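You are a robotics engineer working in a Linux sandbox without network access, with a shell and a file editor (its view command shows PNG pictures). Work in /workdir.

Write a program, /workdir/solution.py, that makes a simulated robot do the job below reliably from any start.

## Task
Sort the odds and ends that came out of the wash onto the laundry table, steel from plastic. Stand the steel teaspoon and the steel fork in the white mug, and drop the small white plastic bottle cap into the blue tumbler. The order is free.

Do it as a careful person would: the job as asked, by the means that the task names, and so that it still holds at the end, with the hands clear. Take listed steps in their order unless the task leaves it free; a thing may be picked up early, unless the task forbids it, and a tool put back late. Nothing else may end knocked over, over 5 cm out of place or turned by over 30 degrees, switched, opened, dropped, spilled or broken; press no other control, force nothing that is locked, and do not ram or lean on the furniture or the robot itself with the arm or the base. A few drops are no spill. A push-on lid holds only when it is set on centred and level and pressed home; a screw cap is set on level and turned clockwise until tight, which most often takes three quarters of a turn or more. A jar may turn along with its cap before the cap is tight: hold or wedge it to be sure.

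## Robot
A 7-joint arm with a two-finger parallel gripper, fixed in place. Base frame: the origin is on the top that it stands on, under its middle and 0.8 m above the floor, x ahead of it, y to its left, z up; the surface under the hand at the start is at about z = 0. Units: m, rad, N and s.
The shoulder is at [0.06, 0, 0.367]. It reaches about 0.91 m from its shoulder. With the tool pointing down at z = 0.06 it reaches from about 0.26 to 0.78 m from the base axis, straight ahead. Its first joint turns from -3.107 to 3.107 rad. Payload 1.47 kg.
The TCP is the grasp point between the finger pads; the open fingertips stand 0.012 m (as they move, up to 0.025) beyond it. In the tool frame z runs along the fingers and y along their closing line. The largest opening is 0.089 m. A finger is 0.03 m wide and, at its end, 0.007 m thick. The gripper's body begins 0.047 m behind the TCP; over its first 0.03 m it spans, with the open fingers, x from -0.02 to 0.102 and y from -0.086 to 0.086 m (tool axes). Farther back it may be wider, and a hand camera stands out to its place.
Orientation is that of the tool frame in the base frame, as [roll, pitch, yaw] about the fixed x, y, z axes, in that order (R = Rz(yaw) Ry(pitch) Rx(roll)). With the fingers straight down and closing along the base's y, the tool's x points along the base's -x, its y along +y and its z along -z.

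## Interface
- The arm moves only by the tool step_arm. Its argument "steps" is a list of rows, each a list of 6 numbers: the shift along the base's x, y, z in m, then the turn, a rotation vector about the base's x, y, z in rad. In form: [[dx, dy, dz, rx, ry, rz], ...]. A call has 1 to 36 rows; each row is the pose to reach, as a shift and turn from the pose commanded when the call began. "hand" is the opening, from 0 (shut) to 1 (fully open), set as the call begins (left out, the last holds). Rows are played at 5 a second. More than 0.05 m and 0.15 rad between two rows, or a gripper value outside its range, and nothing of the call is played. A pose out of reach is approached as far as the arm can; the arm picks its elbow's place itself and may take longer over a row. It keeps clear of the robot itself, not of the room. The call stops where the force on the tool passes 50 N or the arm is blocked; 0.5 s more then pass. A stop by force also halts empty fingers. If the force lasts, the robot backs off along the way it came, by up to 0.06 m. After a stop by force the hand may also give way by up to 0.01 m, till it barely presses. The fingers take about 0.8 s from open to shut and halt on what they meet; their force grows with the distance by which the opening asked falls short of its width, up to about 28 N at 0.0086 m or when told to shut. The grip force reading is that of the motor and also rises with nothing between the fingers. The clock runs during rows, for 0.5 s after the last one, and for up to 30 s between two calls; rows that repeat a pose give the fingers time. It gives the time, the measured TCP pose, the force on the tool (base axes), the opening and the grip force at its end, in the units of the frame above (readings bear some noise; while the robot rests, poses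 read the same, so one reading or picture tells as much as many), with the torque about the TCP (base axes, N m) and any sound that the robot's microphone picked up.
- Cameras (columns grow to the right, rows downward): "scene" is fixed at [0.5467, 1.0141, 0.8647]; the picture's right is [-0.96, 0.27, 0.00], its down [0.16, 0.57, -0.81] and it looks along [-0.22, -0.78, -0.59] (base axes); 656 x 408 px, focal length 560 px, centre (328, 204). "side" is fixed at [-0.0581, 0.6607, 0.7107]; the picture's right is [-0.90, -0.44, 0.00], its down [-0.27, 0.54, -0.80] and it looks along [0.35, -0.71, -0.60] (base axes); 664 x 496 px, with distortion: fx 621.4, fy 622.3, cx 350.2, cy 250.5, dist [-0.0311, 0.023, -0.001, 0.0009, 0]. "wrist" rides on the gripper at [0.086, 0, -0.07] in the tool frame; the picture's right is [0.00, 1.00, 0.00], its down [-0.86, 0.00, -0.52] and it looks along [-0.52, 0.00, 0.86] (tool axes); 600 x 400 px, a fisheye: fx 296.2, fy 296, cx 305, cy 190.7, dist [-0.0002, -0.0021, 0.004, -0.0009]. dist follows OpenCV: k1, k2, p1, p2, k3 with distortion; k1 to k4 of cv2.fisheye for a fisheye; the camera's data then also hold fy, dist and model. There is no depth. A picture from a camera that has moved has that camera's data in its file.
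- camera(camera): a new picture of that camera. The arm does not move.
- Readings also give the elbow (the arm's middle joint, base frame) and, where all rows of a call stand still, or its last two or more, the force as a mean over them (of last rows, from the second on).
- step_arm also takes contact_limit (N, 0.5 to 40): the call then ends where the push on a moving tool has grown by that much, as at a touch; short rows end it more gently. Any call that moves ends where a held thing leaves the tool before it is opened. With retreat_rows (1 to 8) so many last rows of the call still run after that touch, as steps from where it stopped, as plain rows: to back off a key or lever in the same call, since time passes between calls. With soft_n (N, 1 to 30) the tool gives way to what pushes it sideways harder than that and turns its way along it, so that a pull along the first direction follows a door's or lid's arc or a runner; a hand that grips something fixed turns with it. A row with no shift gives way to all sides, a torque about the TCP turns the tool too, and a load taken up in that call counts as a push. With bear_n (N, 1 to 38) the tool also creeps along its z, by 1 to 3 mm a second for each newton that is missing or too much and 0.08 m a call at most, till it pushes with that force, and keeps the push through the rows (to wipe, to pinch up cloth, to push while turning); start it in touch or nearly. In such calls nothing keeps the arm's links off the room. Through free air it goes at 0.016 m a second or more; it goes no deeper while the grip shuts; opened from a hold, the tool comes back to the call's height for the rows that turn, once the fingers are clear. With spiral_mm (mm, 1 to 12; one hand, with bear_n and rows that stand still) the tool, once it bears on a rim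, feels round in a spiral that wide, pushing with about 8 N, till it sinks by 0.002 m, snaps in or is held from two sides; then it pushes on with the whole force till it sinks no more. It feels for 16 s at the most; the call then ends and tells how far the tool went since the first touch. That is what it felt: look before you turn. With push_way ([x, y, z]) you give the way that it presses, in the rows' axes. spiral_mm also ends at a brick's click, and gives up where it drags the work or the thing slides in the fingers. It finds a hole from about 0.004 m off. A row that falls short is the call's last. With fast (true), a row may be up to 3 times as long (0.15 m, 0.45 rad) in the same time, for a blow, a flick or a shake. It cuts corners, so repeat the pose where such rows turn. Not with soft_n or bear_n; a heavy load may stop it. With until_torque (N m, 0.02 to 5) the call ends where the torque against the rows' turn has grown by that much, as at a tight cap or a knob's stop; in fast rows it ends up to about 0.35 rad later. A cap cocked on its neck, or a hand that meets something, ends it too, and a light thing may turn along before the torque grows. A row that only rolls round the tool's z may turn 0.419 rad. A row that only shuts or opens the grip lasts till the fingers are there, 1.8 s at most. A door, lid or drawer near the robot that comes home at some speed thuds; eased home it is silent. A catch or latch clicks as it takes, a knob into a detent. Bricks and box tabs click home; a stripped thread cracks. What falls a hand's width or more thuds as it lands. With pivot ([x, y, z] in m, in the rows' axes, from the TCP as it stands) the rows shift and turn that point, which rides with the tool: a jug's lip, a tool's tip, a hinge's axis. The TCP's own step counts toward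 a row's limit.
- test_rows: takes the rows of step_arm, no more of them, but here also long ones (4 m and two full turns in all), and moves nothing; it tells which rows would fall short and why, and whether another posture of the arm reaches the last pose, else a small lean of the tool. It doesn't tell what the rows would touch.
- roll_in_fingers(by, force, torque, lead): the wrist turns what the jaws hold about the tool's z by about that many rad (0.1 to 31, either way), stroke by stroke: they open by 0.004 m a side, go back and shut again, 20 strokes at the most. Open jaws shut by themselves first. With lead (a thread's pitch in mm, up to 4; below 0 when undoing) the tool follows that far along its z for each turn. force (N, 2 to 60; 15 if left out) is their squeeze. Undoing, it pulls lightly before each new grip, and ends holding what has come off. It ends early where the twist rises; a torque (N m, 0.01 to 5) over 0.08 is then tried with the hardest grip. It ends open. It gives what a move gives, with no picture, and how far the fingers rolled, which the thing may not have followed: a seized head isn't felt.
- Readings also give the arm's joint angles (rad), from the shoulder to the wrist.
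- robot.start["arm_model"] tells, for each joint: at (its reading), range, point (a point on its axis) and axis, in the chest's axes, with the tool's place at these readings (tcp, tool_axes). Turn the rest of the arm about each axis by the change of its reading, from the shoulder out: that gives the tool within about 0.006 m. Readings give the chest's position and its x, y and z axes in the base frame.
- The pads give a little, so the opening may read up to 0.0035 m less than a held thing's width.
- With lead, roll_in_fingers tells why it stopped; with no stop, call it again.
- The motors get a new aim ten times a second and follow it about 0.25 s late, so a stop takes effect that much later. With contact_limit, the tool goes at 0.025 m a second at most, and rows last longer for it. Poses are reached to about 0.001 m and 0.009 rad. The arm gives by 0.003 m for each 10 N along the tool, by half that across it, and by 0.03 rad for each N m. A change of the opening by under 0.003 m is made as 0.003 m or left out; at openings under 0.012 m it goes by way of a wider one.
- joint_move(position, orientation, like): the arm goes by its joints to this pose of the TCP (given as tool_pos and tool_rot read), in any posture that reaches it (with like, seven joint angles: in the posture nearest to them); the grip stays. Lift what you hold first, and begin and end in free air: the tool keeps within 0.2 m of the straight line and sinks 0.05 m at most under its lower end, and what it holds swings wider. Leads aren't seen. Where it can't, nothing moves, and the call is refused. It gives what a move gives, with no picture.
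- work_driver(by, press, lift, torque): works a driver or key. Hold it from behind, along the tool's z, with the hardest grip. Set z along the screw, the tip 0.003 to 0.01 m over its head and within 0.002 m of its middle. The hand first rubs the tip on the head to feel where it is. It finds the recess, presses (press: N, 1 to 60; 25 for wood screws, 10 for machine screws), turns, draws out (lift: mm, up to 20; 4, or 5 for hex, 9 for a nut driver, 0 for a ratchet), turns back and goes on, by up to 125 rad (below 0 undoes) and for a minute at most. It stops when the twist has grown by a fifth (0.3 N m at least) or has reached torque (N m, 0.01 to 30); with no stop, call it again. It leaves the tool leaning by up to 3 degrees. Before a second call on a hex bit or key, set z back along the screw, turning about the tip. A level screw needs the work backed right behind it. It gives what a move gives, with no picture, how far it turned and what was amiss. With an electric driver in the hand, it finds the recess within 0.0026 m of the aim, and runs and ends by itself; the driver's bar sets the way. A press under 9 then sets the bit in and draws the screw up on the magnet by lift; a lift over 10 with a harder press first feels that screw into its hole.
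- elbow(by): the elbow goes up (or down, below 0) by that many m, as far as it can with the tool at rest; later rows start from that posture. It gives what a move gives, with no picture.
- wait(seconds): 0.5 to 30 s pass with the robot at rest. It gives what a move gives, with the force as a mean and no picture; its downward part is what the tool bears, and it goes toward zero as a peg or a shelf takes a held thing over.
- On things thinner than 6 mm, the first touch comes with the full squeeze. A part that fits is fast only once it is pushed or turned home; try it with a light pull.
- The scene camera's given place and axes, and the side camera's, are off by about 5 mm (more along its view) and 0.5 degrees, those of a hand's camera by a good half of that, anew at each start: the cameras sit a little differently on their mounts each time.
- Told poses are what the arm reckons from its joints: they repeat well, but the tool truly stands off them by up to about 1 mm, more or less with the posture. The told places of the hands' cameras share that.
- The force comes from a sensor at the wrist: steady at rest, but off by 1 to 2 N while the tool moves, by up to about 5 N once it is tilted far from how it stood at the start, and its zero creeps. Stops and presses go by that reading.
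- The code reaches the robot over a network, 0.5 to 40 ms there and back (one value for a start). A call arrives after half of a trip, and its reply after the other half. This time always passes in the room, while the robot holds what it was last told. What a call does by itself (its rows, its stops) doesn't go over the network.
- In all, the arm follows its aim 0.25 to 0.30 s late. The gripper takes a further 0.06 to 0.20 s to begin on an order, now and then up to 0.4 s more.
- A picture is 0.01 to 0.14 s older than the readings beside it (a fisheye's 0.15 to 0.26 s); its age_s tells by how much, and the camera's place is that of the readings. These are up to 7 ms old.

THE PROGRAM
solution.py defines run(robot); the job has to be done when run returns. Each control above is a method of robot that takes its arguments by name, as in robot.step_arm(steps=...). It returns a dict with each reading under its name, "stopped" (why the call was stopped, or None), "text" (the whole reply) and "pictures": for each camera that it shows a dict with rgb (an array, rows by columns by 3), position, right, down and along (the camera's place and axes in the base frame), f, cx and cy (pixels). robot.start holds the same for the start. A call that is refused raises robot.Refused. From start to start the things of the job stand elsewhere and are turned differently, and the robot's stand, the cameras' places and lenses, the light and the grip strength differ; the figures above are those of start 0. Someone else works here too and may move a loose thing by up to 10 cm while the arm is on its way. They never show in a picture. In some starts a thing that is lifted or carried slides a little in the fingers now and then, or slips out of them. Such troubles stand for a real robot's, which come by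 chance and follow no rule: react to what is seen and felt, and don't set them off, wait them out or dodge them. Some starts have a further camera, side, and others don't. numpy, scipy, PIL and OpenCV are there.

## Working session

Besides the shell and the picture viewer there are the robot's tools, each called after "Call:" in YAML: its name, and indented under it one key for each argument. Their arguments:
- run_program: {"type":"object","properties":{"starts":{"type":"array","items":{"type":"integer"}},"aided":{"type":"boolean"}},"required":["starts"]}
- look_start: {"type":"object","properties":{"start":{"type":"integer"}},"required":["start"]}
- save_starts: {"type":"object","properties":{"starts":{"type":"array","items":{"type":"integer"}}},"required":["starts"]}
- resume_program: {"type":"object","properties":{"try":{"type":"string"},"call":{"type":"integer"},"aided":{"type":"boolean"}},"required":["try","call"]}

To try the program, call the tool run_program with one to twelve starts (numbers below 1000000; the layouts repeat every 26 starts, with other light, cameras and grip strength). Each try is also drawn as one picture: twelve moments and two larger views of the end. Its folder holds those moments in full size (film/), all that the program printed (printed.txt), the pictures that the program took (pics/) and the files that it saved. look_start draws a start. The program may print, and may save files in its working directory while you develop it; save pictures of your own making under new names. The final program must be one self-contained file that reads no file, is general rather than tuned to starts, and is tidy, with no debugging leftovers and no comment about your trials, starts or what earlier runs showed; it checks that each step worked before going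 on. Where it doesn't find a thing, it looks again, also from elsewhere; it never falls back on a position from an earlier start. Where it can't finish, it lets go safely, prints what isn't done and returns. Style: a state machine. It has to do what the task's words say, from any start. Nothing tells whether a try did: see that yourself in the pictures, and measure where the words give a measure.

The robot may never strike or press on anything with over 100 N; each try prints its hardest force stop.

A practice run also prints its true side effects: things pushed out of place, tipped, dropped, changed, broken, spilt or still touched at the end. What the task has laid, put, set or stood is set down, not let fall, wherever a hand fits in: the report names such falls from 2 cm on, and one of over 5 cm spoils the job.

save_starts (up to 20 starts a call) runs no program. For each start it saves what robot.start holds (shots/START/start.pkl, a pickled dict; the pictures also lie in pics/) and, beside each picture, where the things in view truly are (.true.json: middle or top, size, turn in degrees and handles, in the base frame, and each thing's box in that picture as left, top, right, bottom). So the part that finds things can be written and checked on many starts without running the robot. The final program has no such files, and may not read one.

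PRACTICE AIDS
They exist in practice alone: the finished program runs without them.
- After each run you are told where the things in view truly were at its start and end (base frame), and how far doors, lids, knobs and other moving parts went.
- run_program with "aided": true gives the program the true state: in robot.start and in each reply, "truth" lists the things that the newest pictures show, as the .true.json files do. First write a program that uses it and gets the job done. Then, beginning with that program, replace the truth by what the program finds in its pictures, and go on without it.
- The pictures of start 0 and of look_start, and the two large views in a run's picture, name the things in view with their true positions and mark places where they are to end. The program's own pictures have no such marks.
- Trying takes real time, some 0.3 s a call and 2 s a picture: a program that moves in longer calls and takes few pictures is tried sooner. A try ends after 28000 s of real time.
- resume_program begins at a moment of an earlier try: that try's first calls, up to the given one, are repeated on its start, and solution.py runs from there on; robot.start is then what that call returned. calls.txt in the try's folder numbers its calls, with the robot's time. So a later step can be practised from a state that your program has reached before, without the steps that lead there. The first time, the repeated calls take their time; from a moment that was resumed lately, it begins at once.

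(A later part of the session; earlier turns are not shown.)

```bash
cd /workdir && cat src/b_room.py src/dd_eyes.py
```

```text
# ---------------------------------------------------------------- the room, and ways through it

def box_gap(P, low, high):
    """Signed distance of points from an axis-parallel box."""
    d = np.maximum(np.asarray(low) - P, P - np.asarray(high))
    return np.linalg.norm(np.maximum(d, 0), axis=-1) + np.minimum(d.max(-1), 0)


def post_gap(P, xy, radius, top, bore=None):
    """Signed distance of points from an upright cylinder on the table, or with a bore from a tube."""
    r = np.hypot(P[..., 0] - xy[0], P[..., 1] - xy[1])
    out, over = r - radius if bore is None else np.maximum(r - radius, bore - r), P[..., 2] - top
    return np.hypot(np.maximum(out, 0), np.maximum(over, 0)) + np.minimum(np.maximum(out, over), 0)


def rod_gap(P, a, b, radius):
    along = np.clip((P - a) @ (b - a) / ((b - a) @ (b - a)), 0, 1)
    return np.linalg.norm(P - a - along[..., None] * (b - a), axis=-1) - radius


def stand_gap(P):
    """Distance from the robot's own stand: plate, foot, column, and the pole with its head."""
    return np.minimum.reduce([
        box_gap(P, *PLATE), post_gap(P, (0, 0), 0.1, 0.1), post_gap(P, (0.06, 0), 0.064, 0.115),
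        post_gap(P, (0.06, 0), 0.052, 0.42), post_gap(P, (-0.1, 0.17), 0.035, 0.9),
        np.linalg.norm(P - (-0.09, 0.17, 0.845), axis=-1) - 0.085])


class Room:
    """What is known of the table and of the things on it. Table axes: u along the wall, v toward it."""

    def __init__(self, wall_angle, wall_distance):
        self.set_wall(wall_angle, wall_distance)
        self.tray = None
        self.things = {}
        self.standing = {}        # the utensils in the mug, from its middle
        self.wood = np.zeros((2 * GRID_REACH,) * 2, bool)     # where bare table has been seen, over the base's x and y

    def set_wall(self, angle, distance):
        self.angle, self.wall = angle, distance
        self.axes = np.array([heading(angle + np.pi / 2), heading(angle), UP])

    @property
    def in_mug(self):
        mug = self.things.get("mug")
        return [utensil.shifted(mug.grip_spot) for utensil in self.standing.values()] if mug else []

    def to_base(self, u, v, z=0.0):
        return np.stack(np.broadcast_arrays(u, v, z), -1) @ self.axes

    def on_table(self, P, margin=0.0):
        """Whether points lie over the open table top, by this margin."""
        Q = P @ self.axes.T
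        ok = ((Q[..., 1] < self.wall - margin) & (Q[..., 1] > self.wall - TABLE_DEPTH + margin)
              & (Q[..., 0] > TABLE_SPAN[0]) & (Q[..., 0] < TABLE_SPAN[1])
              & (np.hypot(P[..., 0], P[..., 1]) > FOOT_RADIUS + margin))
        if self.tray is not None:
            ok &= box_gap(Q * (1, 1, 0), *self.tray) > margin
        return ok

    def wood_gap(self, P):
        """How far points lie, seen from above, inside the open wooden part of the table."""
        cells = (P[..., :2] / GRID_CELL + GRID_REACH).round().astype(int).clip(0, 2 * GRID_REACH - 1)
        return self.wood_depth[cells[..., 0], cells[..., 1]]

    def add_wood(self, shows_wood):
        """Widens the known wooden part by the table points for which shows_wood holds."""
        P = np.stack(np.mgrid[-GRID_REACH:GRID_REACH, -GRID_REACH:GRID_REACH, :1], -1)[:, :, 0] * GRID_CELL
        self.wood |= shows_wood(P)
        for thing in self.things.values():
            self.wood |= thing.gap(P) < 0.01
        wood = cv2.morphologyEx(self.wood.astype(np.uint8), cv2.MORPH_CLOSE, np.ones((5, 5))) > 0
        wood &= self.on_table(P) & (box_gap(P + PLATE[0][2] * UP, *PLATE) > 0)
        self.wood_depth = (distance_transform_edt(wood) - distance_transform_edt(~wood)) * GRID_CELL

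    def landing_gap(self, P, skip=()):
        """How far points lie, seen from above, from places where a falling thing would do harm or be lost."""
        vessels = [self.things[name] for name in VESSELS if name in self.things and name not in skip]
        return np.minimum.reduce([self.wood_gap(P)] + [vessel.gap(P * (1, 1, 0)) for vessel in vessels])

    def furniture_gap(self, P):
        Q = P @ self.axes.T
        gaps = [self.wall - Q[..., 1], box_gap(Q, (-2, self.wall - 0.025, 0.325), (2, 2, 0.36)),
                box_gap(Q, (TABLE_SPAN[1], -0.3, -1), (2, 2, 0.2))]
        return np.minimum.reduce(gaps if self.tray is None else gaps + [box_gap(Q, *self.tray)])

    def things_gap(self, P, skip=()):
        """Distance from the loose things. One that is to be entered is named in skip with "in " before it."""
        gap = np.full(P.shape[:-1], 1.0)
        for name, thing in self.things.items():
            if name not in skip:
                gap = np.minimum(gap, thing.gap(P, hollow="in " + name in skip))
        for utensil in self.in_mug:
            gap = np.minimum(gap, utensil.handle_gap(P) - (0 if "in mug" in skip else 0.015))
        return gap

    def gap(self, P, skip=()):
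        return np.minimum.reduce([self.furniture_gap(P), stand_gap(P), self.things_gap(P, skip)])


class Planner:
    """Finds postures and joint paths that keep clear of the room and of the robot itself."""

    def __init__(self, arm, room):
        self.arm, self.room, self.random = arm, room, np.random.default_rng(0)
        self.whim = 0.0           # how much chance has a say, so that a new try differs from a failed one

    def hand_gap(self, T, opening, load=None, skip=(), berth=0.0):
        """Room to spare round the hand at the tool poses T. load: the balls of what it holds, given this berth."""
        balls = hand_balls(opening)
        P, radius, body = apply(T, balls[:, :3]), balls[:, 3], balls[:, 3] > 0.01
        gap = np.minimum.reduce([
            self.room.furniture_gap(P) - np.where(body, 0.010, 0.004), stand_gap(P) - STAND_MARGIN,
            self.room.things_gap(P, skip) - np.where(body, 0.008, 0.003), P[..., 2] - np.where(body, 0.006, -0.03)])
        gap = (gap - radius).min(-1)
        if load is not None:
            gap = np.minimum(gap, (self.room.gap(apply(T, load[:, :3]), skip) - load[:, 3] - berth).min(-1))
        return gap

    def link_gap(self, F, opening):
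        """Room to spare round the arm's links, and between them and the hand."""
        P, radius, link = self.arm.link_balls(F), LINK_BALLS[:, 4], LINK_BALLS[:, 0]
        room = np.minimum.reduce([self.room.furniture_gap(P), self.room.things_gap(P), P[..., 2]])
        room -= np.where(link >= 5, 0.015, 0.035)
        room[:, link >= 2] = np.minimum(room[:, link >= 2], stand_gap(P[:, link >= 2]) - STAND_MARGIN)
        hand = hand_balls(opening)
        hand = hand[hand[:, 3] > 0.0075]
        far = np.concatenate([P[:, link >= 4], apply(F[:, 6] @ self.arm.tool, hand[:, :3])], 1)
        far_radius = np.r_[radius[link >= 4], hand[:, 3]]
        near = link <= 2
        between = np.linalg.norm(far[:, :, None] - P[:, None, near], axis=-1) - far_radius[:, None] - radius[near]
        wrist = (link == 3) | (link == 4)
        folded = (np.linalg.norm(far[:, -len(hand):, None] - P[:, None, wrist], axis=-1)
                  - hand[:, 3, None] - radius[wrist])
        return np.minimum.reduce([(room - radius).min(1), between.min((1, 2)) - 0.005, folded.min((1, 2)) - 0.005])

    def travel_gaps(self, q, opening, load, landing):
        """Each kind of room to spare that a posture on the way must have: (postures, kinds)."""
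        F = self.arm.frames(q)
        T = F[:, 6] @ self.arm.tool
        gaps = [self.link_gap(F, opening), self.hand_gap(T, opening, load, berth=0.012),
                lowest(T, opening, load) - TRAVEL_HEIGHT,
                (self.arm.link_balls(F)[..., 2] - LINK_BALLS[:, 4]).min(1) - TRAVEL_HEIGHT]
        if load is not None:
            middle = apply(T, load[:, :3]).mean(1)
            gaps += [0.32 - middle[:, 2], middle @ self.room.axes[1] - self.room.wall + TABLE_DEPTH - 0.05]
            if landing:
                gaps += [0.3 * (0.23 - middle[:, 2]), 0.3 * (landing(middle) - 0.06)]
        return np.stack(gaps, 1)

    def seeds(self, goals):
        """A random posture with the elbow up, turned toward each goal."""
        n, wrist = len(goals), goals[:, :3, 3] - 0.25 * goals[:, :3, 2] - self.arm.shoulder
        spread = self.random.uniform(-1, 1, (n, 7))
        q = np.array([0, 0.2, 0, 2.3, 0, 0.7, 0]) + spread * (0.7, 0.6, 0.9, 0.5, 2.8, 1.0, 0)
        q[:, 4] *= self.random.choice([0.3, 1.0], n)
        q[:, 0] += np.arctan2(wrist[:, 1], wrist[:, 0]) - 0.7 * q[:, 2]
        R = np.swapaxes(self.arm.tool_pose(q)[:, :3, :3], 1, 2) @ goals[:, :3, :3]
        q[:, 6] = np.arctan2(R[:, 1, 0] - R[:, 0, 1], R[:, 0, 0] + R[:, 1, 1])
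        return q

    def options(self, lines, costs, near, opening, load=None, skip=(), batch=60):
        """Ways to run one of these lines, each a row of tool poses from free air to the work; cheap ones first.

        Yields the index of the line, the postures along it and its cost."""
        if not len(lines):
            return
        lines = np.asarray(lines)
        spare = self.hand_gap(lines, opening, load, skip).min(1)
        costs = 60 * np.maximum(0, 0.012 - spare) + costs + self.whim * self.random.random(len(lines))
        clear = [i for i in np.argsort(costs) if spare[i] > 0]
        for first in range(0, min(len(clear), 8 * batch), batch):
            tries = np.clip(16 * batch // len(clear), 16, 160)
            index = np.repeat(clear[first:first + batch], tries)
            seeds = self.seeds(lines[index, -1])
            seeds[::tries] = near
            path, ok, spare = self.follow(lines[index], seeds, opening)
            index, path, spare = index[ok], path[ok], spare[ok]
            slack = np.minimum(path - self.arm.low, self.arm.high - path).min((1, 2), initial=1)
            cost = (costs[index] + 25 * np.maximum(0, 0.03 - spare) + 2 * np.maximum(0, 0.25 - slack)
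                    + (0.12 if load is None else 0.25) * np.linalg.norm(path[:, 0] - near, axis=1)
                    + 0.4 * np.abs(path[:, 0] - path[:, -1]).max(1) + np.abs(path[:, -1, [2, 4]]) @ (0.15, 0.08))
            order = np.argsort(cost)
            for i in order[np.sort(np.unique(index[order], return_index=True)[1])]:
                yield index[i], path[i], cost[i]

    def follow(self, lines, seeds, opening):
        """The postures along each line, solved from its end backward; which lines work; their links' spare room."""
        path = np.repeat(seeds[:, None], lines.shape[1] + 1, 1)
        ok, spare = np.ones(len(lines), bool), np.ones(len(lines))
        for step in reversed(range(lines.shape[1])):
            if ok.any():
                last = step == lines.shape[1] - 1
                q, fits = self.arm.solve(lines[ok, step], path[ok, step + 1], 40 if last else 8)
                path[ok, step] = q
                spare[ok] = np.minimum(spare[ok], self.link_gap(self.arm.frames(q), opening))
                ok[ok] = fits & (spare[ok] > 0) & (last | (np.abs(q - path[ok, step + 1]).max(1) < 0.45))
        return path[:, :-1], ok, spare

    def route(self, a, b, opening, load=None, landing=None, rounds=60):
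        """Postures that lead from a to b, over the loose things, or None. Two trees grow toward each other.

        With landing, a measure like Room.landing_gap, the load keeps low and over the open table."""
        ends = np.array([a, b])
        tight = self.travel_gaps(ends, opening, load, landing)
        widening = np.r_[0.1, np.full(tight.shape[1] - 1, 0.03)]

        def advance(start, goal):
            """The share of each straight joint path that is free."""
            count = (np.abs(goal - start).max(1) / 0.04).astype(int) + 1
            which = np.repeat(np.arange(len(count)), count)
            share = np.concatenate([np.arange(1, n + 1) / n for n in count])
            q = start[which] + share[:, None] * (goal - start)[which]
            # An end that lies in a tight place may be left, with more room step by step.
            need = (tight + widening * np.linalg.norm(q[:, None] - ends, axis=-1, keepdims=True)).min(1)
            blocked = (self.travel_gaps(q, opening, load, landing) < np.minimum(0, need) - 0.002).any(1)
            free = np.ones(len(count))
            np.minimum.at(free, which[blocked], share[blocked] - 1 / count[which[blocked]])
            return free

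        def nearest(tree, q):
            return np.linalg.norm((q[:, None] - [branch[-1] for branch in tree]) * JOINT_WEIGHT, axis=-1).argmin(1)

        def shorten(path):
            """The cheapest chain of free straight pieces through points of the path."""
            q = np.vstack([np.linspace(p, n, 3, endpoint=False) for p, n in zip(path, path[1:])] + [path[-1]])
            i, j = np.triu_indices(len(q), 1)
            length = np.zeros((len(q), len(q)))
            length[i, j] = ((np.linalg.norm((q[i] - q[j]) * JOINT_WEIGHT, axis=1) + 0.3)
                            * ((j == i + 1) | (advance(q[i], q[j]) == 1)))
            before, chain = dijkstra(length, indices=0, return_predecessors=True)[1], [len(q) - 1]
            while before[chain[0]] > 0:
                chain.insert(0, before[chain[0]])
            return q[chain]

        if advance(ends[:1], ends[1:])[0] == 1:
            return ends[1:]
        trees = [[[a]], [[b]]]
        for attempt in range(rounds):
            own, other = trees[attempt % 2], trees[1 - attempt % 2]
            aim = a + self.random.uniform(0, 1, (16, 1)) * (b - a)
            aim += self.random.normal(0, 0.3 + 0.02 * attempt, (16, 7))
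            roots = [own[i] for i in nearest(own, aim)]
            start = np.array([root[-1] for root in roots])
            aim = np.clip(start + unit(aim - start) * 0.8, self.arm.low, self.arm.high)
            new = [root + [p + 0.8 * share * (n - p)]
                   for root, p, n, share in zip(roots, start, aim, advance(start, aim)) if share > 0.15]
            if not new:
                continue
            own += new
            tips = np.array([branch[-1] for branch in new])
            partners = [other[i] for i in nearest(other, tips)]
            shares = advance(tips, np.array([branch[-1] for branch in partners]))
            paths = [np.array(mine + theirs[::-1]) for mine, theirs, share in zip(new, partners, shares) if share == 1]
            if paths:
                path = min(paths, key=lambda p: np.linalg.norm(np.diff(p, axis=0) * JOINT_WEIGHT, axis=1).sum())
                return shorten(path[::-1] if attempt % 2 else path)
        return None
# ---------------------------------------------------------------- keeping track

@dataclass(frozen=True, eq=False)
class Sighting:
    """A line of sight of the hand's camera, in its own axes, to a point of known height."""
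    position: np.ndarray
    axes: np.ndarray
    ray: np.ndarray
    height: float
    error: float


def meeting_point(sightings, offset):
    """Where the sightings agree if the camera sits off its mount by offset, and how far each misses that."""
    position, axes, ray, height, error = (np.array(x) for x in zip(*(vars(s).values() for s in sightings)))
    origin = position + offset[:3] @ axes
    way = np.einsum("ni,nij->nj", ray + np.cross(offset[3:], ray), axes)
    P = (origin + way * ((height - origin[:, 2]) / way[:, 2])[:, None])[:, :2]
    middle = np.average(P, 0, error ** -2)
    return middle, (P - middle) / error[:, None]


class Eyes:
    """Keeps what is known of the room up to date, and learns on the way how the hand's camera sits on its mount."""

    def __init__(self, room):
        self.room = room
        self.views = []           # the newest ones from the hand
        self.tracks = {}          # the sightings of one thing at one place, under the first of them
        self.offset = np.zeros(6)
        self.phantoms = {name: [] for name in SHAPES}      # what one view showed and a closer look did not

    def prepare(self, view):
        if view.fisheye:
            view.remount(self.offset)
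        return view.balance(self.room)

    def observe(self, view, ignore=()):
        """Takes in a view. Gives the names of the things that it shows."""
        things, seen, others = self.room.things, set(), self.room.in_mug
        for name in (name for name in SHAPES if name not in ignore):
            old, new = things.get(name), None
            if view.fisheye or not (old and old.sightings):
                new = (self.find_again(view, name, others) if old
                       else find(view, self.room, name, others + self.phantoms[name]))
            if new:
                seen.add(name)
                things[name] = merged(old, self.sighted(view, new) if view.fisheye else new)
            if name in things:
                others.append(new or old)
        if view.fisheye:
            self.views = self.views[-11:] + [view]
            self.calibrate()
        self.room.add_wood(lambda P: sample(view.maps["wood"] * view.open, view.project(P)) > 0.9)
        return seen

    def find_again(self, view, name, others):
        """Looks for a thing where it was, then elsewhere. Forgets it if its place is plainly empty."""
        old = self.room.things[name]
        new = find(view, self.room, name, others, old.at, 0.015 + 2 * old.error)
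        if not new and view.error_at(old.middle) < 0.006 and view.share_seen(old, others) > 0.85:
            new = find(view, self.room, name, others)
            if not new and (fit_utensil(view, self.room, old, others).score < 0.55 if isinstance(old, Utensil)
                            else self.lacks_colour(view, old)):
                del self.room.things[name]
        elif new and old.sightings and view.share_seen(new, () if old.is_vessel else others) < 0.8:
            return None
        return new

    @staticmethod
    def lacks_colour(view, thing):
        share, seen = view.share_of(thing.colour, (thing.points() + thing.middle) / 2)
        return seen > 0.8 and share < 0.3

    def still_there(self, view, name):
        """False if the view shows that this vessel has been moved; its place is then brought up to date."""
        old, others = self.room.things[name], self.room.in_mug
        new = find(view, self.room, name, others)
        if new and view.share_seen(new) > 0.4 and np.linalg.norm(new.middle - old.middle) > 0.012 + 2 * new.error:
            round_it = old.at + 0.003 * np.array(list(product((-1, 0, 1), repeat=2)))
            if new.score > outline_score(view, old, round_it, None, old.rim / 12, view.without(others)).max() + 0.25:
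                self.room.things[name] = new
                return False
        elif not new and self.lacks_colour(view, old):
            del self.room.things[name]
            return False
        return True

    @staticmethod
    def sighted(view, thing):
        error = thing.error * (0.5 if thing.is_vessel else 0.25)
        ray = (thing.landmark - view.position) @ view.axes.T
        return replace(thing, sightings=(Sighting(*view.told, ray, thing.landmark[2], error),))

    def calibrate(self):
        """Finds the offset at which all sightings agree best, and sets the room right by it."""
        room, tracked = self.room, {name: thing for name, thing in self.room.things.items() if thing.sightings}
        self.tracks.update({thing.sightings[0]: thing.sightings for thing in tracked.values()})

        def misses(offset):
            return np.concatenate([offset / MOUNT_SPREAD] + [meeting_point(track, offset)[1].ravel()
                                                             for track in self.tracks.values()])

        self.offset = least_squares(misses, self.offset, x_scale=MOUNT_SPREAD, loss="soft_l1").x
        for view in self.views:
            view.remount(self.offset)
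        for name, thing in tracked.items():
            room.things[name] = replace(thing, at=tuple(meeting_point(thing.sightings[-6:], self.offset)[0]))
        angle, distance, votes = find_wall(self.views, (room.angle, room.wall))
        if votes > 60:
            room.set_wall(angle, distance)
        if room.tray is not None:
            room.tray = fit_tray(self.views, room)
```

```bash
cd /workdir && cat src/0_head.py src/d_vision.py
```

```text
"""Stand the teaspoon and the fork in the white mug, and drop the bottle cap into the blue tumbler."""

import warnings
from collections import Counter
from contextlib import suppress
from dataclasses import dataclass, field, replace
from enum import Enum, auto
from functools import lru_cache, partial
from itertools import islice, product

import cv2
import numpy as np
from scipy.ndimage import distance_transform_edt
from scipy.optimize import least_squares
from scipy.sparse.csgraph import dijkstra
from scipy.spatial.transform import Rotation

warnings.filterwarnings("ignore", "Gimbal lock")        # the angles given with this warning are still right

GOALS = {"cap": "tumbler", "fork": "mug", "teaspoon": "mug"}
VESSELS = ("tumbler", "mug")

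PLATE = ((-0.14, -0.125, 0.072), (0.14, 0.218, 0.1))    # the plate that the arm stands on
FOOT_RADIUS = 0.116                                     # of the disc under that plate
STAND_MARGIN = 0.008
JOINT_MARGIN = 0.1
JOINT_WEIGHT = np.array([1.5, 1.5, 1.2, 1.2, 0.8, 0.8, 0.5])
TABLE_DEPTH = 0.55
TABLE_SPAN = (-0.3, 0.85)
GRID_CELL, GRID_REACH = 0.01, 90                        # the map of the table: cell size, cells to each side
TRAVEL_HEIGHT = 0.115                                   # hand and load stay above this between places
WOOD_TINT = np.array([0.22, -0.48])                     # log colour ratios of the table top in white light
MOUNT_SPREAD = np.repeat([0.003, 0.005], 3)             # how far the hand's camera may sit off its told place and axes
TRAY_HEIGHT = 0.035
MUG_FLOOR = 0.006
PINCH_OPENING = 0.033
CAP_OPENING = 0.054
# ---------------------------------------------------------------- seeing

def ramp(x, zero, one):
    return np.clip((x - zero) / (one - zero), 0, 1).astype(np.float32)


def sample(image, uv):
    """The image's values at pixel positions of any shape; zero outside of it."""
    flat = uv.reshape(-1, 2).astype(np.float32)
    rows = np.resize(flat, (len(flat) // 1024 + 1, 1024, 2))
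    values = cv2.remap(image, rows[..., 0], rows[..., 1], cv2.INTER_LINEAR)
    return values.reshape(-1, *image.shape[2:])[:len(flat)].reshape(uv.shape[:-1] + image.shape[2:])


def tints(rgb):
    """Log colour ratios (red to green, blue to green) and log brightness."""
    log = np.log(np.asarray(rgb, np.float32) + 6)
    return np.stack([log[..., 0] - log[..., 1], log[..., 2] - log[..., 1]], -1), log.mean(-1)


class View:
    """One picture, with its lens, its colour classes and the parts of it that the robot hides."""

    def __init__(self, picture, robot_balls):
        self.rgb = np.ascontiguousarray(picture["rgb"][..., :3], np.uint8)
        self.position = np.array(picture["position"], float)
        self.axes = np.array([picture["right"], picture["down"], picture["along"]], float)
        self.told = self.position, self.axes
        self.focal = np.array([picture["f"], picture.get("fy", picture["f"])])
        self.centre = np.array([picture["cx"], picture["cy"]])
        self.dist = np.array(picture.get("dist", np.zeros(5)), float)
        self.fisheye = picture.get("model") == "fisheye"
        self.open = self.unhidden(robot_balls)
        self.smooth = cv2.GaussianBlur(self.rgb.astype(np.float32), (0, 0), 0.7)
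        hue, strength, value = np.moveaxis(cv2.cvtColor(self.smooth / 255, cv2.COLOR_RGB2HSV), -1, 0)
        lit = value > 0.08
        self.maps = {name: (mask & lit).astype(np.float32) for name, mask in {
            "wood": (hue > 22) & (hue < 55) & (strength > 0.28),
            "green": (hue > 100) & (hue < 200) & (strength > 0.12),
            "pink": (hue > 315) & (hue < 352) & (strength > 0.45)}.items()}

    def remount(self, offset):
        """Shifts and turns the camera from its told place, in its own axes."""
        position, axes = self.told
        self.position, self.axes = position + offset[:3] @ axes, Rotation.from_rotvec(offset[3:]).as_matrix().T @ axes

    def project(self, P):
        x, y, z = np.moveaxis((P - self.position) @ self.axes.T, -1, 0)
        k = self.dist
        if self.fisheye:
            r = np.hypot(x, y) + 1e-12
            angle = np.arctan2(r, z)
            scale = angle * np.polyval([*k[3::-1], 1], np.minimum(angle, 1.4) ** 2) / r
            a, b = x * scale, y * scale
        else:
            a, b = x / np.maximum(z, 1e-3), y / np.maximum(z, 1e-3)
            r2 = a * a + b * b
            scale = np.polyval([k[4], k[1], k[0], 1], np.minimum(r2, 1))
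            a, b = (a * scale + 2 * k[2] * a * b + k[3] * (r2 + 2 * a * a),
                    b * scale + 2 * k[3] * a * b + k[2] * (r2 + 2 * b * b))
        return np.stack([a, b], -1) * self.focal + self.centre

    def unhidden(self, balls, step=4):
        """1 where the picture shows neither the robot nor the lens's dark corners."""
        height, width = self.rgb.shape[:2]
        columns, rows = np.meshgrid(np.arange(step / 2, width, step), np.arange(step / 2, height, step))
        flat = (np.stack([columns, rows], -1) - self.centre) / self.focal
        r = np.linalg.norm(flat, axis=-1, keepdims=True) + 1e-9
        angle = r if self.fisheye else np.arctan(r)
        rays = np.concatenate([flat / r * np.sin(angle), np.cos(angle)], -1) @ self.axes
        balls = np.vstack([balls, [(0.06, 0, z, 0.062 if z < 0.13 else 0.054) for z in np.arange(0.11, 0.4, 0.03)],
                           [(-0.1, 0.17, z, 0.038) for z in np.arange(0.11, 0.8, 0.03)]])
        to = balls[:, :3] - self.position
        distance = np.linalg.norm(to, axis=1)
        seen = distance > balls[:, 3] + 0.01
        spread = np.arcsin(balls[seen, 3] / distance[seen]) + 0.012
        hidden = (rays @ unit(to[seen]).T > np.cos(spread)).any(-1) | (angle[..., 0] > 1.05)
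        crossings = (np.array(PLATE)[:, None, None] - self.position) / np.where(rays == 0, 1e-9, rays)
        enter, leave = crossings.min(0).max(-1), crossings.max(0).min(-1)
        hidden |= (enter < leave + 0.004) & (leave > 0)
        return cv2.resize((~hidden).astype(np.float32), (width, height), interpolation=cv2.INTER_NEAREST)

    def balance(self, room):
        """Adds the colour classes that depend on the light; the table's wood is the grey card."""
        u, v = np.meshgrid(np.arange(-0.2, 0.7, 0.01), room.wall - np.arange(0.01, TABLE_DEPTH, 0.01))
        uv = self.project(room.to_base(u, v))
        wood = sample(self.smooth, uv)[sample(self.maps["wood"] * self.open, uv) > 0.9]
        wood_tint, wood_light = (np.median(x, 0) for x in tints(wood if len(wood) > 30 else [(150, 120, 70)]))
        tint, light = tints(self.smooth)
        red, blue = np.moveaxis(tint - (wood_tint - WOOD_TINT), -1, 0)
        # Glossy sides mirror the table, so both classes reach some way toward the wood's colour.
        warm = np.clip((red * WOOD_TINT[0] + blue * WOOD_TINT[1]) / (WOOD_TINT @ WOOD_TINT), 0, 0.3)
        self.maps["white"] = (ramp(np.hypot(red - warm * WOOD_TINT[0], blue - warm * WOOD_TINT[1]), 0.28, 0.12)
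                              * ramp(light - wood_light, -1.25, -0.85))
        # The mat's pale stripes are not white; they lie between purple ones.
        disc = cv2.getStructuringElement(cv2.MORPH_ELLIPSE, (int(0.01 * self.focal[0] / self.position[2]) | 1,) * 2)
        self.maps["white"] *= 1 - cv2.morphologyEx(ramp(red + blue, 0.03, 0.12), cv2.MORPH_CLOSE, disc)
        self.maps["blue"] = ramp(np.minimum(blue, (blue - red) / 1.6), 0.2, 0.4)
        self.maps["faint blue"] = ramp(blue, -0.3, 0.05) * ramp(blue - red, -0.5, -0.1)
        return self

    def without(self, things, grow=2):
        """The open part of the picture, less what these things cover."""
        covered = np.zeros(self.open.shape, np.uint8)
        for thing in things:
            hull = cv2.convexHull(np.clip(self.project(thing.points()), -2000, 2000).round().astype(np.int32))
            cv2.fillConvexPoly(covered, hull, 1)
        return self.open * (1 - cv2.dilate(covered, np.ones((2 * grow + 1,) * 2, np.uint8)))

    def share_of(self, colour, P):
        """The share of each row of points that shows this colour, and the share that is in sight at all."""
        uv = self.project(P)
        seen = sample(self.open, uv)
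        return (sample(self.maps[colour], uv) * seen).sum(-1) / (seen.sum(-1) + 1e-6), seen.mean(-1)

    def share_seen(self, thing, others=()):
        return sample(self.without(others), self.project(thing.points())).mean()

    def error_at(self, point):
        """How far off a place that is read from this view may be."""
        return 0.011 * np.sum((point - self.position) ** 2) / self.position[2]


def find_wall(views, near=None):
    """Angle and distance of the line where the wood meets the green wall, and how much of it was seen."""
    def best(angles, distances, gap):
        angle, distance, u = np.meshgrid(angles, distances, np.arange(-0.1, 0.9, 0.01), indexing="ij")
        line = heading(angle) * distance[..., None] + heading(angle + np.pi / 2) * u[..., None]
        votes = sum((1 if view.fisheye else 0.3)
                    * (sample(view.maps["wood"], view.project(line - gap * heading(angle)))
                       * sample(view.maps["green"], view.project(line + gap * heading(angle)))).sum(-1)
                    for view in views)
        i, j = np.unravel_index(cv2.GaussianBlur(votes, (3, 3), 0).argmax(), votes.shape)
        return angles[i], distances[j], votes[i, j]

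    angle, distance = near or best(np.radians(np.arange(-180, 180, 2.0)), np.arange(0.25, 0.7, 0.01), 0.02)[:2]
    return best(angle + np.radians(np.arange(-3, 3.1, 0.25)), distance + np.arange(-0.03, 0.031, 0.002), 0.005)


def find_tray(views, room):
    """The box, in table axes, round the pink tray, or None. It errs on the large side."""
    u, v = np.meshgrid(np.arange(-0.6, 0.9, 0.004), room.wall - np.arange(0, TABLE_DEPTH, 0.004))
    votes = looks = 1e-3
    for view in views:
        uv, weight = view.project(room.to_base(u, v, TRAY_HEIGHT)), 3 if view.fisheye else 1
        votes = votes + weight * sample(view.maps["pink"] * view.open, uv)
        looks = looks + weight * sample(view.open, uv)
    mask = cv2.morphologyEx(((votes > 0.4 * looks) & (looks > 0.5)).astype(np.uint8), cv2.MORPH_CLOSE, np.ones((5, 5)))
    count, labels, stats, _ = cv2.connectedComponentsWithStats(cv2.morphologyEx(mask, cv2.MORPH_OPEN, np.ones((3, 3))))
    if count < 2 or stats[1:, cv2.CC_STAT_AREA].max() < 250:
        return None
    patch = labels == 1 + stats[1:, cv2.CC_STAT_AREA].argmax()
    return np.array([(u[patch].min() - 0.05, v[patch].min(), -1), (u[patch].max(), room.wall, TRAY_HEIGHT + 0.004)])


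def fit_tray(views, room):
    """The tray's box with its two sides toward the work set where the best views show them."""
    box = room.tray.copy()
    for corner, axis, outward in ((1, 0, 1), (0, 1, -1)):
        edges = box[corner, axis] + outward * np.arange(-0.08, 0.04, 0.001)
        along = box[1 - corner, 1 - axis] - outward * np.linspace(-0.04, -0.17, 30)
        u, v = (edges[:, None], along)[::1 - 2 * axis]
        found = []
        for view in views:
            (foot, seen), (rim, _) = (view.share_of("pink", room.to_base(u, v, z)) for z in (0.005, TRAY_HEIGHT))
            if min(foot.max(), rim.max()) > 0.7:
                last = min(np.flatnonzero(foot > 0.5)[-1], np.flatnonzero(rim > 0.5)[-1])
                if last < len(edges) - 8 and seen[last:last + 8].min() > 0.4:
                    found.append((view.error_at(room.to_base(u, v).mean((0, 1))), edges[last]))
        if found:
            box[corner, axis] = np.median([edge for _, edge in sorted(found)[:3]]) + outward * 0.003
    return box


def climb(score, start, steps):
    """Improves the parameters start on ever finer grids; score rates many sets of them at once."""
    best = np.array(start, float)
    grid = np.stack(np.meshgrid(*[np.arange(-2, 3)] * len(best)), -1).reshape(-1, len(best))
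    grid = grid[np.argsort(np.abs(grid).sum(1), kind="stable")[:140]]
    for step in steps:
        trials = best + grid * step
        scores = score(trials, step[0])
        best = trials[scores.argmax()]
    return best, float(scores.max())


def outline_score(view, shape, at, lying, blur, mask, bleed=1.0):
    """How well the shape's colour fills its outline and stops there, from 0 to 1, for many places at once.

    bleed: by how many pixels the colour runs over the outline."""
    uv = view.project(shape.rings(at, lying))
    corner = np.take_along_axis(uv, (uv @ heading(np.linspace(0, 2 * np.pi, 24, endpoint=False))[:, :2].T)
                                .argmax(1)[..., None], 1)
    edge = np.roll(corner, -1, 1) - corner
    length = np.linalg.norm(edge, axis=-1)
    outward = (edge[..., ::-1] * (1, -1) / (length[..., None] + 1e-9))[:, :, None]
    rim = corner[:, :, None] + np.array([1 / 6, 1 / 2, 5 / 6])[:, None] * edge[:, :, None]
    rim = rim + np.reshape(bleed, (-1, 1, 1, 1)) * outward
    middle = uv.mean(1)[:, None, None]
    pixels = view.focal[0] / np.linalg.norm(np.c_[at, np.zeros(len(at))] - view.position, axis=1)
    band = np.maximum(1.2, (blur + 0.0012) * pixels)[:, None, None, None]
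    layers = np.dstack([view.maps[shape.colour], mask, view.maps.get("faint " + shape.colour, view.maps[shape.colour])])
    inside, outside = (sample(layers, rim + side * band * outward) for side in (-1, 1))
    core = np.max([sample(view.maps[shape.colour], rim + share * (middle - rim))
                   for share in ((0.2, 0.5) if shape.is_vessel else (0.7,))], 0)
    weight = length[..., None] * inside[..., 1] * outside[..., 1]
    total = np.maximum(weight.sum((1, 2)), 0.7 * 3 * length.sum(1))
    contrast = (weight * (inside - outside)[..., ::2].max(-1)).sum((1, 2)) / total
    filled = (weight * core).sum((1, 2)) / (weight.sum((1, 2)) + 1e-6)
    return contrast * (0.3 + 0.7 * filled)


def search_places(room, near, radius, step):
    u, v = np.meshgrid(np.arange(*TABLE_SPAN, step), room.wall - np.arange(0.01, TABLE_DEPTH, step))
    P = room.to_base(u, v).reshape(-1, 3)
    keep = room.on_table(P)
    if near is not None:
        keep &= np.linalg.norm(P[:, :2] - near, axis=1) < radius
    return P[keep, :2]


def find_round(view, room, shape, others=(), near=None, radius=0.15, may_lie=False):
    """The best fit of a mug, tumbler or cap in this view, or None."""
    step = shape.rim / 4
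    mask = view.without(others)
    places = search_places(room, near, radius, step)
    found = []
    for lying in (False, True)[:1 + may_lie]:
        middles = np.c_[places, np.full(len(places), shape.rim if lying else 0.9 * shape.height)]
        probes = middles[:, None] + 0.75 * shape.rim * heading(np.arange(8) * np.pi / 4)
        trials = places[sample(view.maps[shape.colour] * mask, view.project(probes)).mean(1) > 0.4]
        trials = np.c_[trials, np.ones(len(trials))]
        if lying:
            trials = np.array([(*p, yaw) for p in trials[::2] for yaw in np.arange(12) * np.pi / 6])
        if not len(trials):
            continue

        def score(x, blur):
< truncated lines 276-294 >
... aside) * out[:, None] + z[:, None] * UP
    bare = np.zeros(len(ways), bool)
    for view in views:
        uv = view.project(P)
        seen = sample(view.without([mug]), uv) > 0.9
        white = (sample(view.maps["white"], uv) * seen).sum(1) / np.maximum(seen.sum(1), 1)
        bare |= (seen.mean(1) > 0.6) & (white < 0.08)
    return tuple(ways[~bare])


def bare_ground(rgb, valid, wood, cell):
    """A map of the table with all narrow things taken away. Cloth keeps its stripes, which run toward the wall."""
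    def block(length, width):
        return np.ones((int(length / cell) | 1, int(width / cell) | 1))

    cloth = cv2.morphologyEx(valid * (wood < 0.5), cv2.MORPH_CLOSE, block(0.014, 0.014)) * valid
    cloth *= cv2.dilate(cv2.morphologyEx(cloth, cv2.MORPH_OPEN, block(0.04, 0.04)), block(0.3, 0))
    plain, ground = valid - cloth, rgb
    if plain.any():
        nearest = distance_transform_edt(plain == 0, return_distances=False, return_indices=True)
        wide = cv2.blur(rgb * plain[..., None], (41, 41)) / (cv2.blur(plain, (41, 41))[..., None] + 1e-6)
        ground = np.where(plain[..., None] > 0, rgb, wide[tuple(nearest)])
    ground = cv2.medianBlur(ground.clip(0, 255).astype(np.uint8), int(0.05 / cell) | 1)
    rows, columns = np.nonzero(cloth)
    along = np.arange(-5, 6)[:, None] * int(0.016 / cell) + rows
    there = (along >= 0) & (along < len(rgb)) & (valid[along % len(rgb), columns] > 0)
    samples = np.sort(np.where(there[..., None], rgb[along % len(rgb), columns], np.inf), 0)
    ground[rows, columns] = samples[there.sum(0) // 2, np.arange(len(rows))]
    return ground


class FlatMap:
    """The table from above as one view shows it, marked where something narrow differs from what lies round it."""

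    def __init__(self, view, room, others, low, high, cell):
        self.room, self.low, self.cell = room, np.array(low), cell
        u, v = np.meshgrid(np.arange(low[0], high[0], cell), np.arange(low[1], high[1], cell))
        P = room.to_base(u, v, 0.002)
        uv = view.project(P)
        tray = cv2.dilate(cv2.morphologyEx(view.maps["pink"], cv2.MORPH_OPEN, np.ones((3, 3))), np.ones((7, 7)))
        self.valid = ((sample(view.without(others) - tray, uv) > 0.9) & room.on_table(P)).astype(np.float32)
        rgb = sample(view.smooth, uv)
        ground = bare_ground(rgb, self.valid, sample(view.maps["wood"], uv), cell)
        (tint, light), (ground_tint, ground_light) = tints(rgb), tints(ground)
        self.odd = self.valid * ramp(np.hypot(np.linalg.norm(tint - ground_tint, axis=-1),
                                              0.4 * np.maximum(np.abs(light - ground_light) - 0.25, 0)), 0.05, 0.33)

    def read(self, P):
        return sample(np.dstack([self.odd, self.valid]), ((P @ self.room.axes.T)[..., :2] - self.low) / self.cell)


def stencil(shape, cell):
    """Points on and round a utensil, from its middle, and how far each is covered by it."""
    along, across = np.meshgrid(np.arange(-shape.length / 2 - 0.012, shape.length / 2 + 0.012, 0.0005),
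                                np.arange(-0.022, 0.0221, 0.0005))
    on = shape.covers(along, across)
    near = distance_transform_edt(~on) * 0.0005 < 0.009
    soft = cv2.GaussianBlur(on.astype(np.float32), (0, 0), 0.7 * cell / 0.0005)
    pick = (slice(None, None, round(cell / 0.0005)),) * 2
    return tuple(x[pick][near[pick]] for x in (along, across, soft))


def flat_score(flat, points, trials, share=0.85):
    """How well a utensil's stencil matches the map at each (x, y, yaw), up to 1 if this share of it is in sight."""
    along, across, cover = points
    P = (np.c_[trials[:, :2], np.zeros(len(trials))][:, None] + heading(trials[:, 2])[:, None] * along[:, None]
         + heading(trials[:, 2] + np.pi / 2)[:, None] * across[:, None])
    odd, valid = np.moveaxis(flat.read(P), -1, 0)
    count = valid.sum(1, keepdims=True) + 1e-6
    a = valid * (odd - (valid * odd).sum(1, keepdims=True) / count)
    b = valid * (cover - (valid * cover).sum(1, keepdims=True) / count)
    match = (a * b).sum(1) / np.sqrt(((a * a).sum(1) + 0.004 * count[:, 0]) * (b * b).sum(1) + 1e-9)
    return match * np.sqrt(np.minimum(1, (valid * cover).sum(1) / cover.sum() / share))


def find_utensil(view, room, shape, others=(), near=None, radius=0.15):
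    """The best fit of a fork or spoon that lies flat on the table in this view, or None."""
    places = search_places(room, near, radius, 0.005)
    if not len(places):
        return None
    Q = places @ room.axes[:2, :2].T
    flat = FlatMap(view, room, others, Q.min(0) - 0.11, Q.max(0) + 0.11, 0.002)
    along, across, cover = points = stencil(shape, 0.002)
    allowed = np.zeros(flat.odd.shape, np.uint8)
    allowed[tuple(((Q - flat.low) / flat.cell).round().astype(int).T[::-1])] = 1
    allowed = cv2.dilate(allowed, np.ones((5, 5))) > 0
    size, trials = int(shape.length / 2 / flat.cell) + 10, []
    for yaw in np.radians(np.arange(0, 360, 5)):
        offset = (np.outer(along, heading(yaw)) + np.outer(across, heading(yaw + np.pi / 2))) @ room.axes[:2].T
        kernel = np.zeros((2 * size + 1,) * 2, np.float32)
        np.add.at(kernel, tuple((offset / flat.cell + size).round().astype(int).T[::-1]), cover - cover.mean())
        response = cv2.filter2D(flat.odd, -1, kernel, borderType=cv2.BORDER_CONSTANT) * allowed
        peaks = np.argwhere(allowed & (response == cv2.dilate(response, np.ones((9, 9)))))
        peaks = peaks[np.argsort(-response[tuple(peaks.T)])[:20]]
        trials += [(*room.to_base(*(flat.low + peak[::-1] * flat.cell))[:2], yaw) for peak in peaks]
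    if not trials:
        return None
    trials, found = np.array(trials), []
    scores = flat_score(flat, points, trials)
    for _ in range(6):
        start = trials[scores.argmax()]
        found.append(climb(lambda x, _: flat_score(flat, points, x), start, np.outer((1, 0.5), (0.002, 0.002, 0.03))))
        apart = trials - start
        scores[(np.linalg.norm(apart[:, :2], axis=1) < 0.03) & (np.cos(apart[:, 2]) > 0.8)] = -1
    x = max(found, key=lambda f: f[1])[0]
    return fit_utensil(view, room, replace(shape, at=tuple(x[:2]), yaw=x[2]), others)


def fit_utensil(view, room, guess, others=()):
    """Refines the place of a utensil."""
    middle = (guess.middle @ room.axes.T)[:2]
    flat = FlatMap(view, room, others, middle - 0.14, middle + 0.14, 0.001)
    pixel = np.linalg.norm(guess.middle - view.position) / view.focal[0]
    points = stencil(guess, 0.001 if pixel < 0.0012 else 0.0015)
    x, score = climb(lambda x, _: flat_score(flat, points, x), (*guess.at, guess.yaw),
                     np.outer((1, 0.5, 0.2), (0.0015, 0.0015, 0.015)))
    return replace(guess, at=tuple(x[:2]), yaw=x[2], score=score)


def lies_there(view, room, utensil):
    """Whether a view from right over its handle shows the utensil at its known place, and not farther along."""
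    middle = (utensil.middle @ room.axes.T)[:2]
    flat = FlatMap(view, room, (), middle - 0.2, middle + 0.2, 0.001)
    along, aside = (x.reshape(-1, 1) for x in np.meshgrid(np.arange(-20, 21) * 0.005, np.arange(-4, 5) * 0.001))
    at = utensil.middle + along * heading(utensil.yaw) + aside * heading(utensil.yaw + np.pi / 2)
    scores = flat_score(flat, stencil(utensil, 0.0015), np.c_[at[:, :2], np.full(len(at), utensil.yaw)], 0.1)
    shift = np.abs(along[:, 0])
    return scores[shift < 0.012].max() > max(0.45, scores[shift > 0.03].max() - 0.2)


def find(view, room, name, others, near=None, radius=0.15):
    """The thing of this name where the view clearly shows it, or None."""
    shape = SHAPES[name]
    if isinstance(shape, Utensil):
        fit = find_utensil(view, room, shape, others, near, radius)
    else:
        fit = find_round(view, room, shape, others, near, radius, may_lie=name != "mug")
    if fit is None or fit.score < {"tumbler": 0.5, "mug": 0.58, "cap": 0.8}.get(name, 0.74):
        return None
    fit = replace(fit, error=view.error_at(fit.middle) / view.share_seen(fit, others).clip(0.4, 1) ** 2)
    return replace(fit, ears=find_ears([view], fit)) if name == "mug" else fit


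def floor_contrast(view, tumbler, height=0.018):
    """How much lighter one part of the tumbler's floor is than another; an empty floor is evenly dark."""
    x, y = np.meshgrid(*[np.linspace(-0.024, 0.024, 25)] * 2)
    P = np.stack([x, y, np.full_like(x, height)], -1)[np.hypot(x, y) < 0.024] + tumbler.grip_spot
    at_rim = view.position + (P - view.position) * (view.position[2] - tumbler.height) / (view.position[2] - height)
    P = P[np.linalg.norm(at_rim[:, :2] - tumbler.at, axis=1) < tumbler.rim - 0.005]
    red = np.log(sample(view.smooth, view.project(P))[:, 0] + 6) if len(P) else [0]
    return np.subtract(*np.percentile(red, (80, 10)))


class Edges:
    """The edges that a view shows in and round the mug, less the mug's own: how clear each is and how it runs.

    An edge's normal is kept as a squared complex number, so that it counts alike whichever side is the lighter."""

    def __init__(self, view, mug):
        self.view, self.mug = view, mug
        log = np.log(view.rgb.astype(np.float32) + 12)
        fine = cv2.GaussianBlur(log, (0, 0), 0.9) - 0.7 * cv2.GaussianBlur(log, (0, 0), 2.5)
        field = ((cv2.Sobel(fine, -1, 1, 0) + 1j * cv2.Sobel(fine, -1, 0, 1)) ** 2).sum(-1)
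        size = np.abs(field)
        crest = size >= 0.5 * cv2.dilate(size, np.ones((3, 3)))
        self.field = field * view.open * crest / (size + 2 * np.percentile(size[view.open > 0], 30) + 0.08)
        ring = heading(np.arange(48) * np.pi / 24)
        floor, inner, outer = (view.project(mug.grip_spot + z * UP + radius * ring) for radius, z in (
            (mug.foot - 0.0035, MUG_FLOOR), (mug.rim - 0.004, mug.height), (mug.rim, mug.height)))
        for circle in (floor, inner, outer):
            self.strike_out(circle, 5)
        self.mouth = cv2.fillConvexPoly(np.zeros_like(view.open), outer.round().astype(np.int32), 1)
        self.scale = np.ptp(outer, axis=0).max() / (2 * mug.rim)

    @staticmethod
    def normals(uv):
        return (np.roll(uv, 1, -2) - np.roll(uv, -1, -2)) @ (0.5j, -0.5) + 1e-9

    def strike_out(self, uv, width=3):
        """Leaves the edges that run along this closed row of pixels out of further matches."""
        ways, corners = np.zeros(self.field.shape), uv.round().astype(int).tolist()
        for a, b, way in zip(corners, corners[1:] + corners, np.angle(self.normals(uv)) + 2 * np.pi):
            cv2.line(ways, a, b, way, width)
        self.field[(ways > 0) & (np.cos(np.angle(self.field) - 2 * ways) > 0.6)] = 0

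    def matcher(self, blur, size):
        """A function that tells for closed rows of points, round a thing this long, how well they run along edges.

        It weighs the whole outline against the part that is seen in the mug's mouth, and gives up to 1."""
        layers = cv2.GaussianBlur(np.dstack([self.field.real, self.field.imag]), (0, 0), blur) * np.hypot(1, blur)
        layers = np.dstack([layers, self.mouth]).astype(np.float32)

        def match(P):
            uv = self.view.project(P)
            normal, (real, imaginary, in_mouth) = self.normals(uv), np.moveaxis(sample(layers, uv), -1, 0)
            length = np.abs(normal)
            fit = np.minimum(1, ((real - 1j * imaginary) * (normal / length) ** 2).real)
            in_sight = np.maximum(in_mouth, P[..., 2] > self.mug.height)
            means = [(fit * length * part).sum(1) / np.maximum((length * part).sum(1), least * size * self.scale)
                     for part, least in ((in_sight, 1.4), (in_mouth, 0.9))]
            return np.sqrt(np.maximum(means, 0).prod(0))

        return match


def contour(shape, cell=0.0005):
    """Points round a utensil's outline: how far each is from its tip, and to its side."""
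    back, across = np.meshgrid(np.arange(-0.002, shape.length + 0.002, cell), np.arange(-0.015, 0.0151, cell))
    on = shape.covers(shape.length / 2 - back, across).astype(np.uint8)
    columns, rows = max(cv2.findContours(on, cv2.RETR_EXTERNAL, cv2.CHAIN_APPROX_NONE)[0], key=len)[::6, 0].T
    return back[rows, columns], across[rows, columns]


def fit_standing(edges, shape, alone):
    """The best fit of a utensil that leans in the mug: its score, its place from the mug's foot, and its outline.

    One that is alone there rests on the floor and the rim."""
    mug, (back, across) = edges.mug, contour(shape)

    def frame(x):
        """The tip, the way up and the way across, for rows of (x, y, z, way, lean, roll)."""
        way, lean, roll = x[:, 3], x[:, 4:5], x[:, 5:]
        up, level = heading(way) * np.sin(lean) + UP * np.cos(lean), heading(way + np.pi / 2)
        return x[:, :3], up, level * np.cos(roll) + np.cross(up, level) * np.sin(roll)

    def outline(x):
        tip, up, side = (v[:, None] for v in frame(x))
        return mug.grip_spot + tip + up * back[:, None] + side * across[:, None]

    def score(match, x, _=None):
        tip, up, _ = frame(x)
        at_rim = tip + up * (mug.height - tip[:, 2:]) / up[:, 2:]
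        out, raised = np.linalg.norm([at_rim[:, :2], tip[:, :2]], axis=-1), tip[:, 2] - MUG_FLOOR
        faults = [50 * (out.max(0) - mug.foot + 0.002), -50 * raised, (20 if alone else 2) * raised,
                  8 * alone * (0.028 - out[0]), (0.5 if alone else 0.15) * (0.42 - x[:, 4]), 0.1 * np.abs(x[:, 5])]
        return match(outline(x)) - np.maximum(faults, 0).sum(0)

    spots = np.vstack([r * heading(np.arange(0, 2 * np.pi, 0.005 / r)) for r in np.arange(0.004, 0.036, 0.006)])
    tip, rest = (x.reshape(-1, 3) for x in np.broadcast_arrays(spots[:, None], spots))
    trials = np.c_[tip + MUG_FLOOR * UP, np.arctan2(*(rest - tip).T[1::-1]),
                   np.arctan2(np.linalg.norm(rest - tip, axis=1), mug.height - MUG_FLOOR), np.zeros(len(tip))]
    trials = trials[trials[:, 4] > 0.12]
    rough, fine = (partial(score, edges.matcher(blur, shape.length)) for blur in (2, 1))
    steps = np.outer((1, 1, 0.5, 0.5), (0.002, 0.002, 0.004, 0.03, 0.03, 0.2))
    starts = trials[np.argsort(-np.concatenate([rough(part) for part in np.array_split(trials, 10)]))[:40]]
    x, value = max((climb(fine, start, steps) for start in starts), key=lambda fit: fit[1])
    tip, up, _ = (v[0] for v in frame(x[None]))
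    return value, Standing(tip, tip + shape.length * up), outline(x[None])[0]


def find_standing(view, mug, names, expected):
    """Those of these utensils that a view from above shows standing in the mug, with their places from its foot.

    One that is not expected there has to show more clearly."""
    edges, found = Edges(view, mug), {}
    for name in names if unit(view.position - mug.landmark)[2] > 0.92 else ():
        score, standing, outline = fit_standing(edges, SHAPES[name], alone=not found)
        if score > (0.32 if name not in expected else 0.2 if found else 0.24):
            found[name] = standing
            edges.strike_out(view.project(outline))
    return found
```

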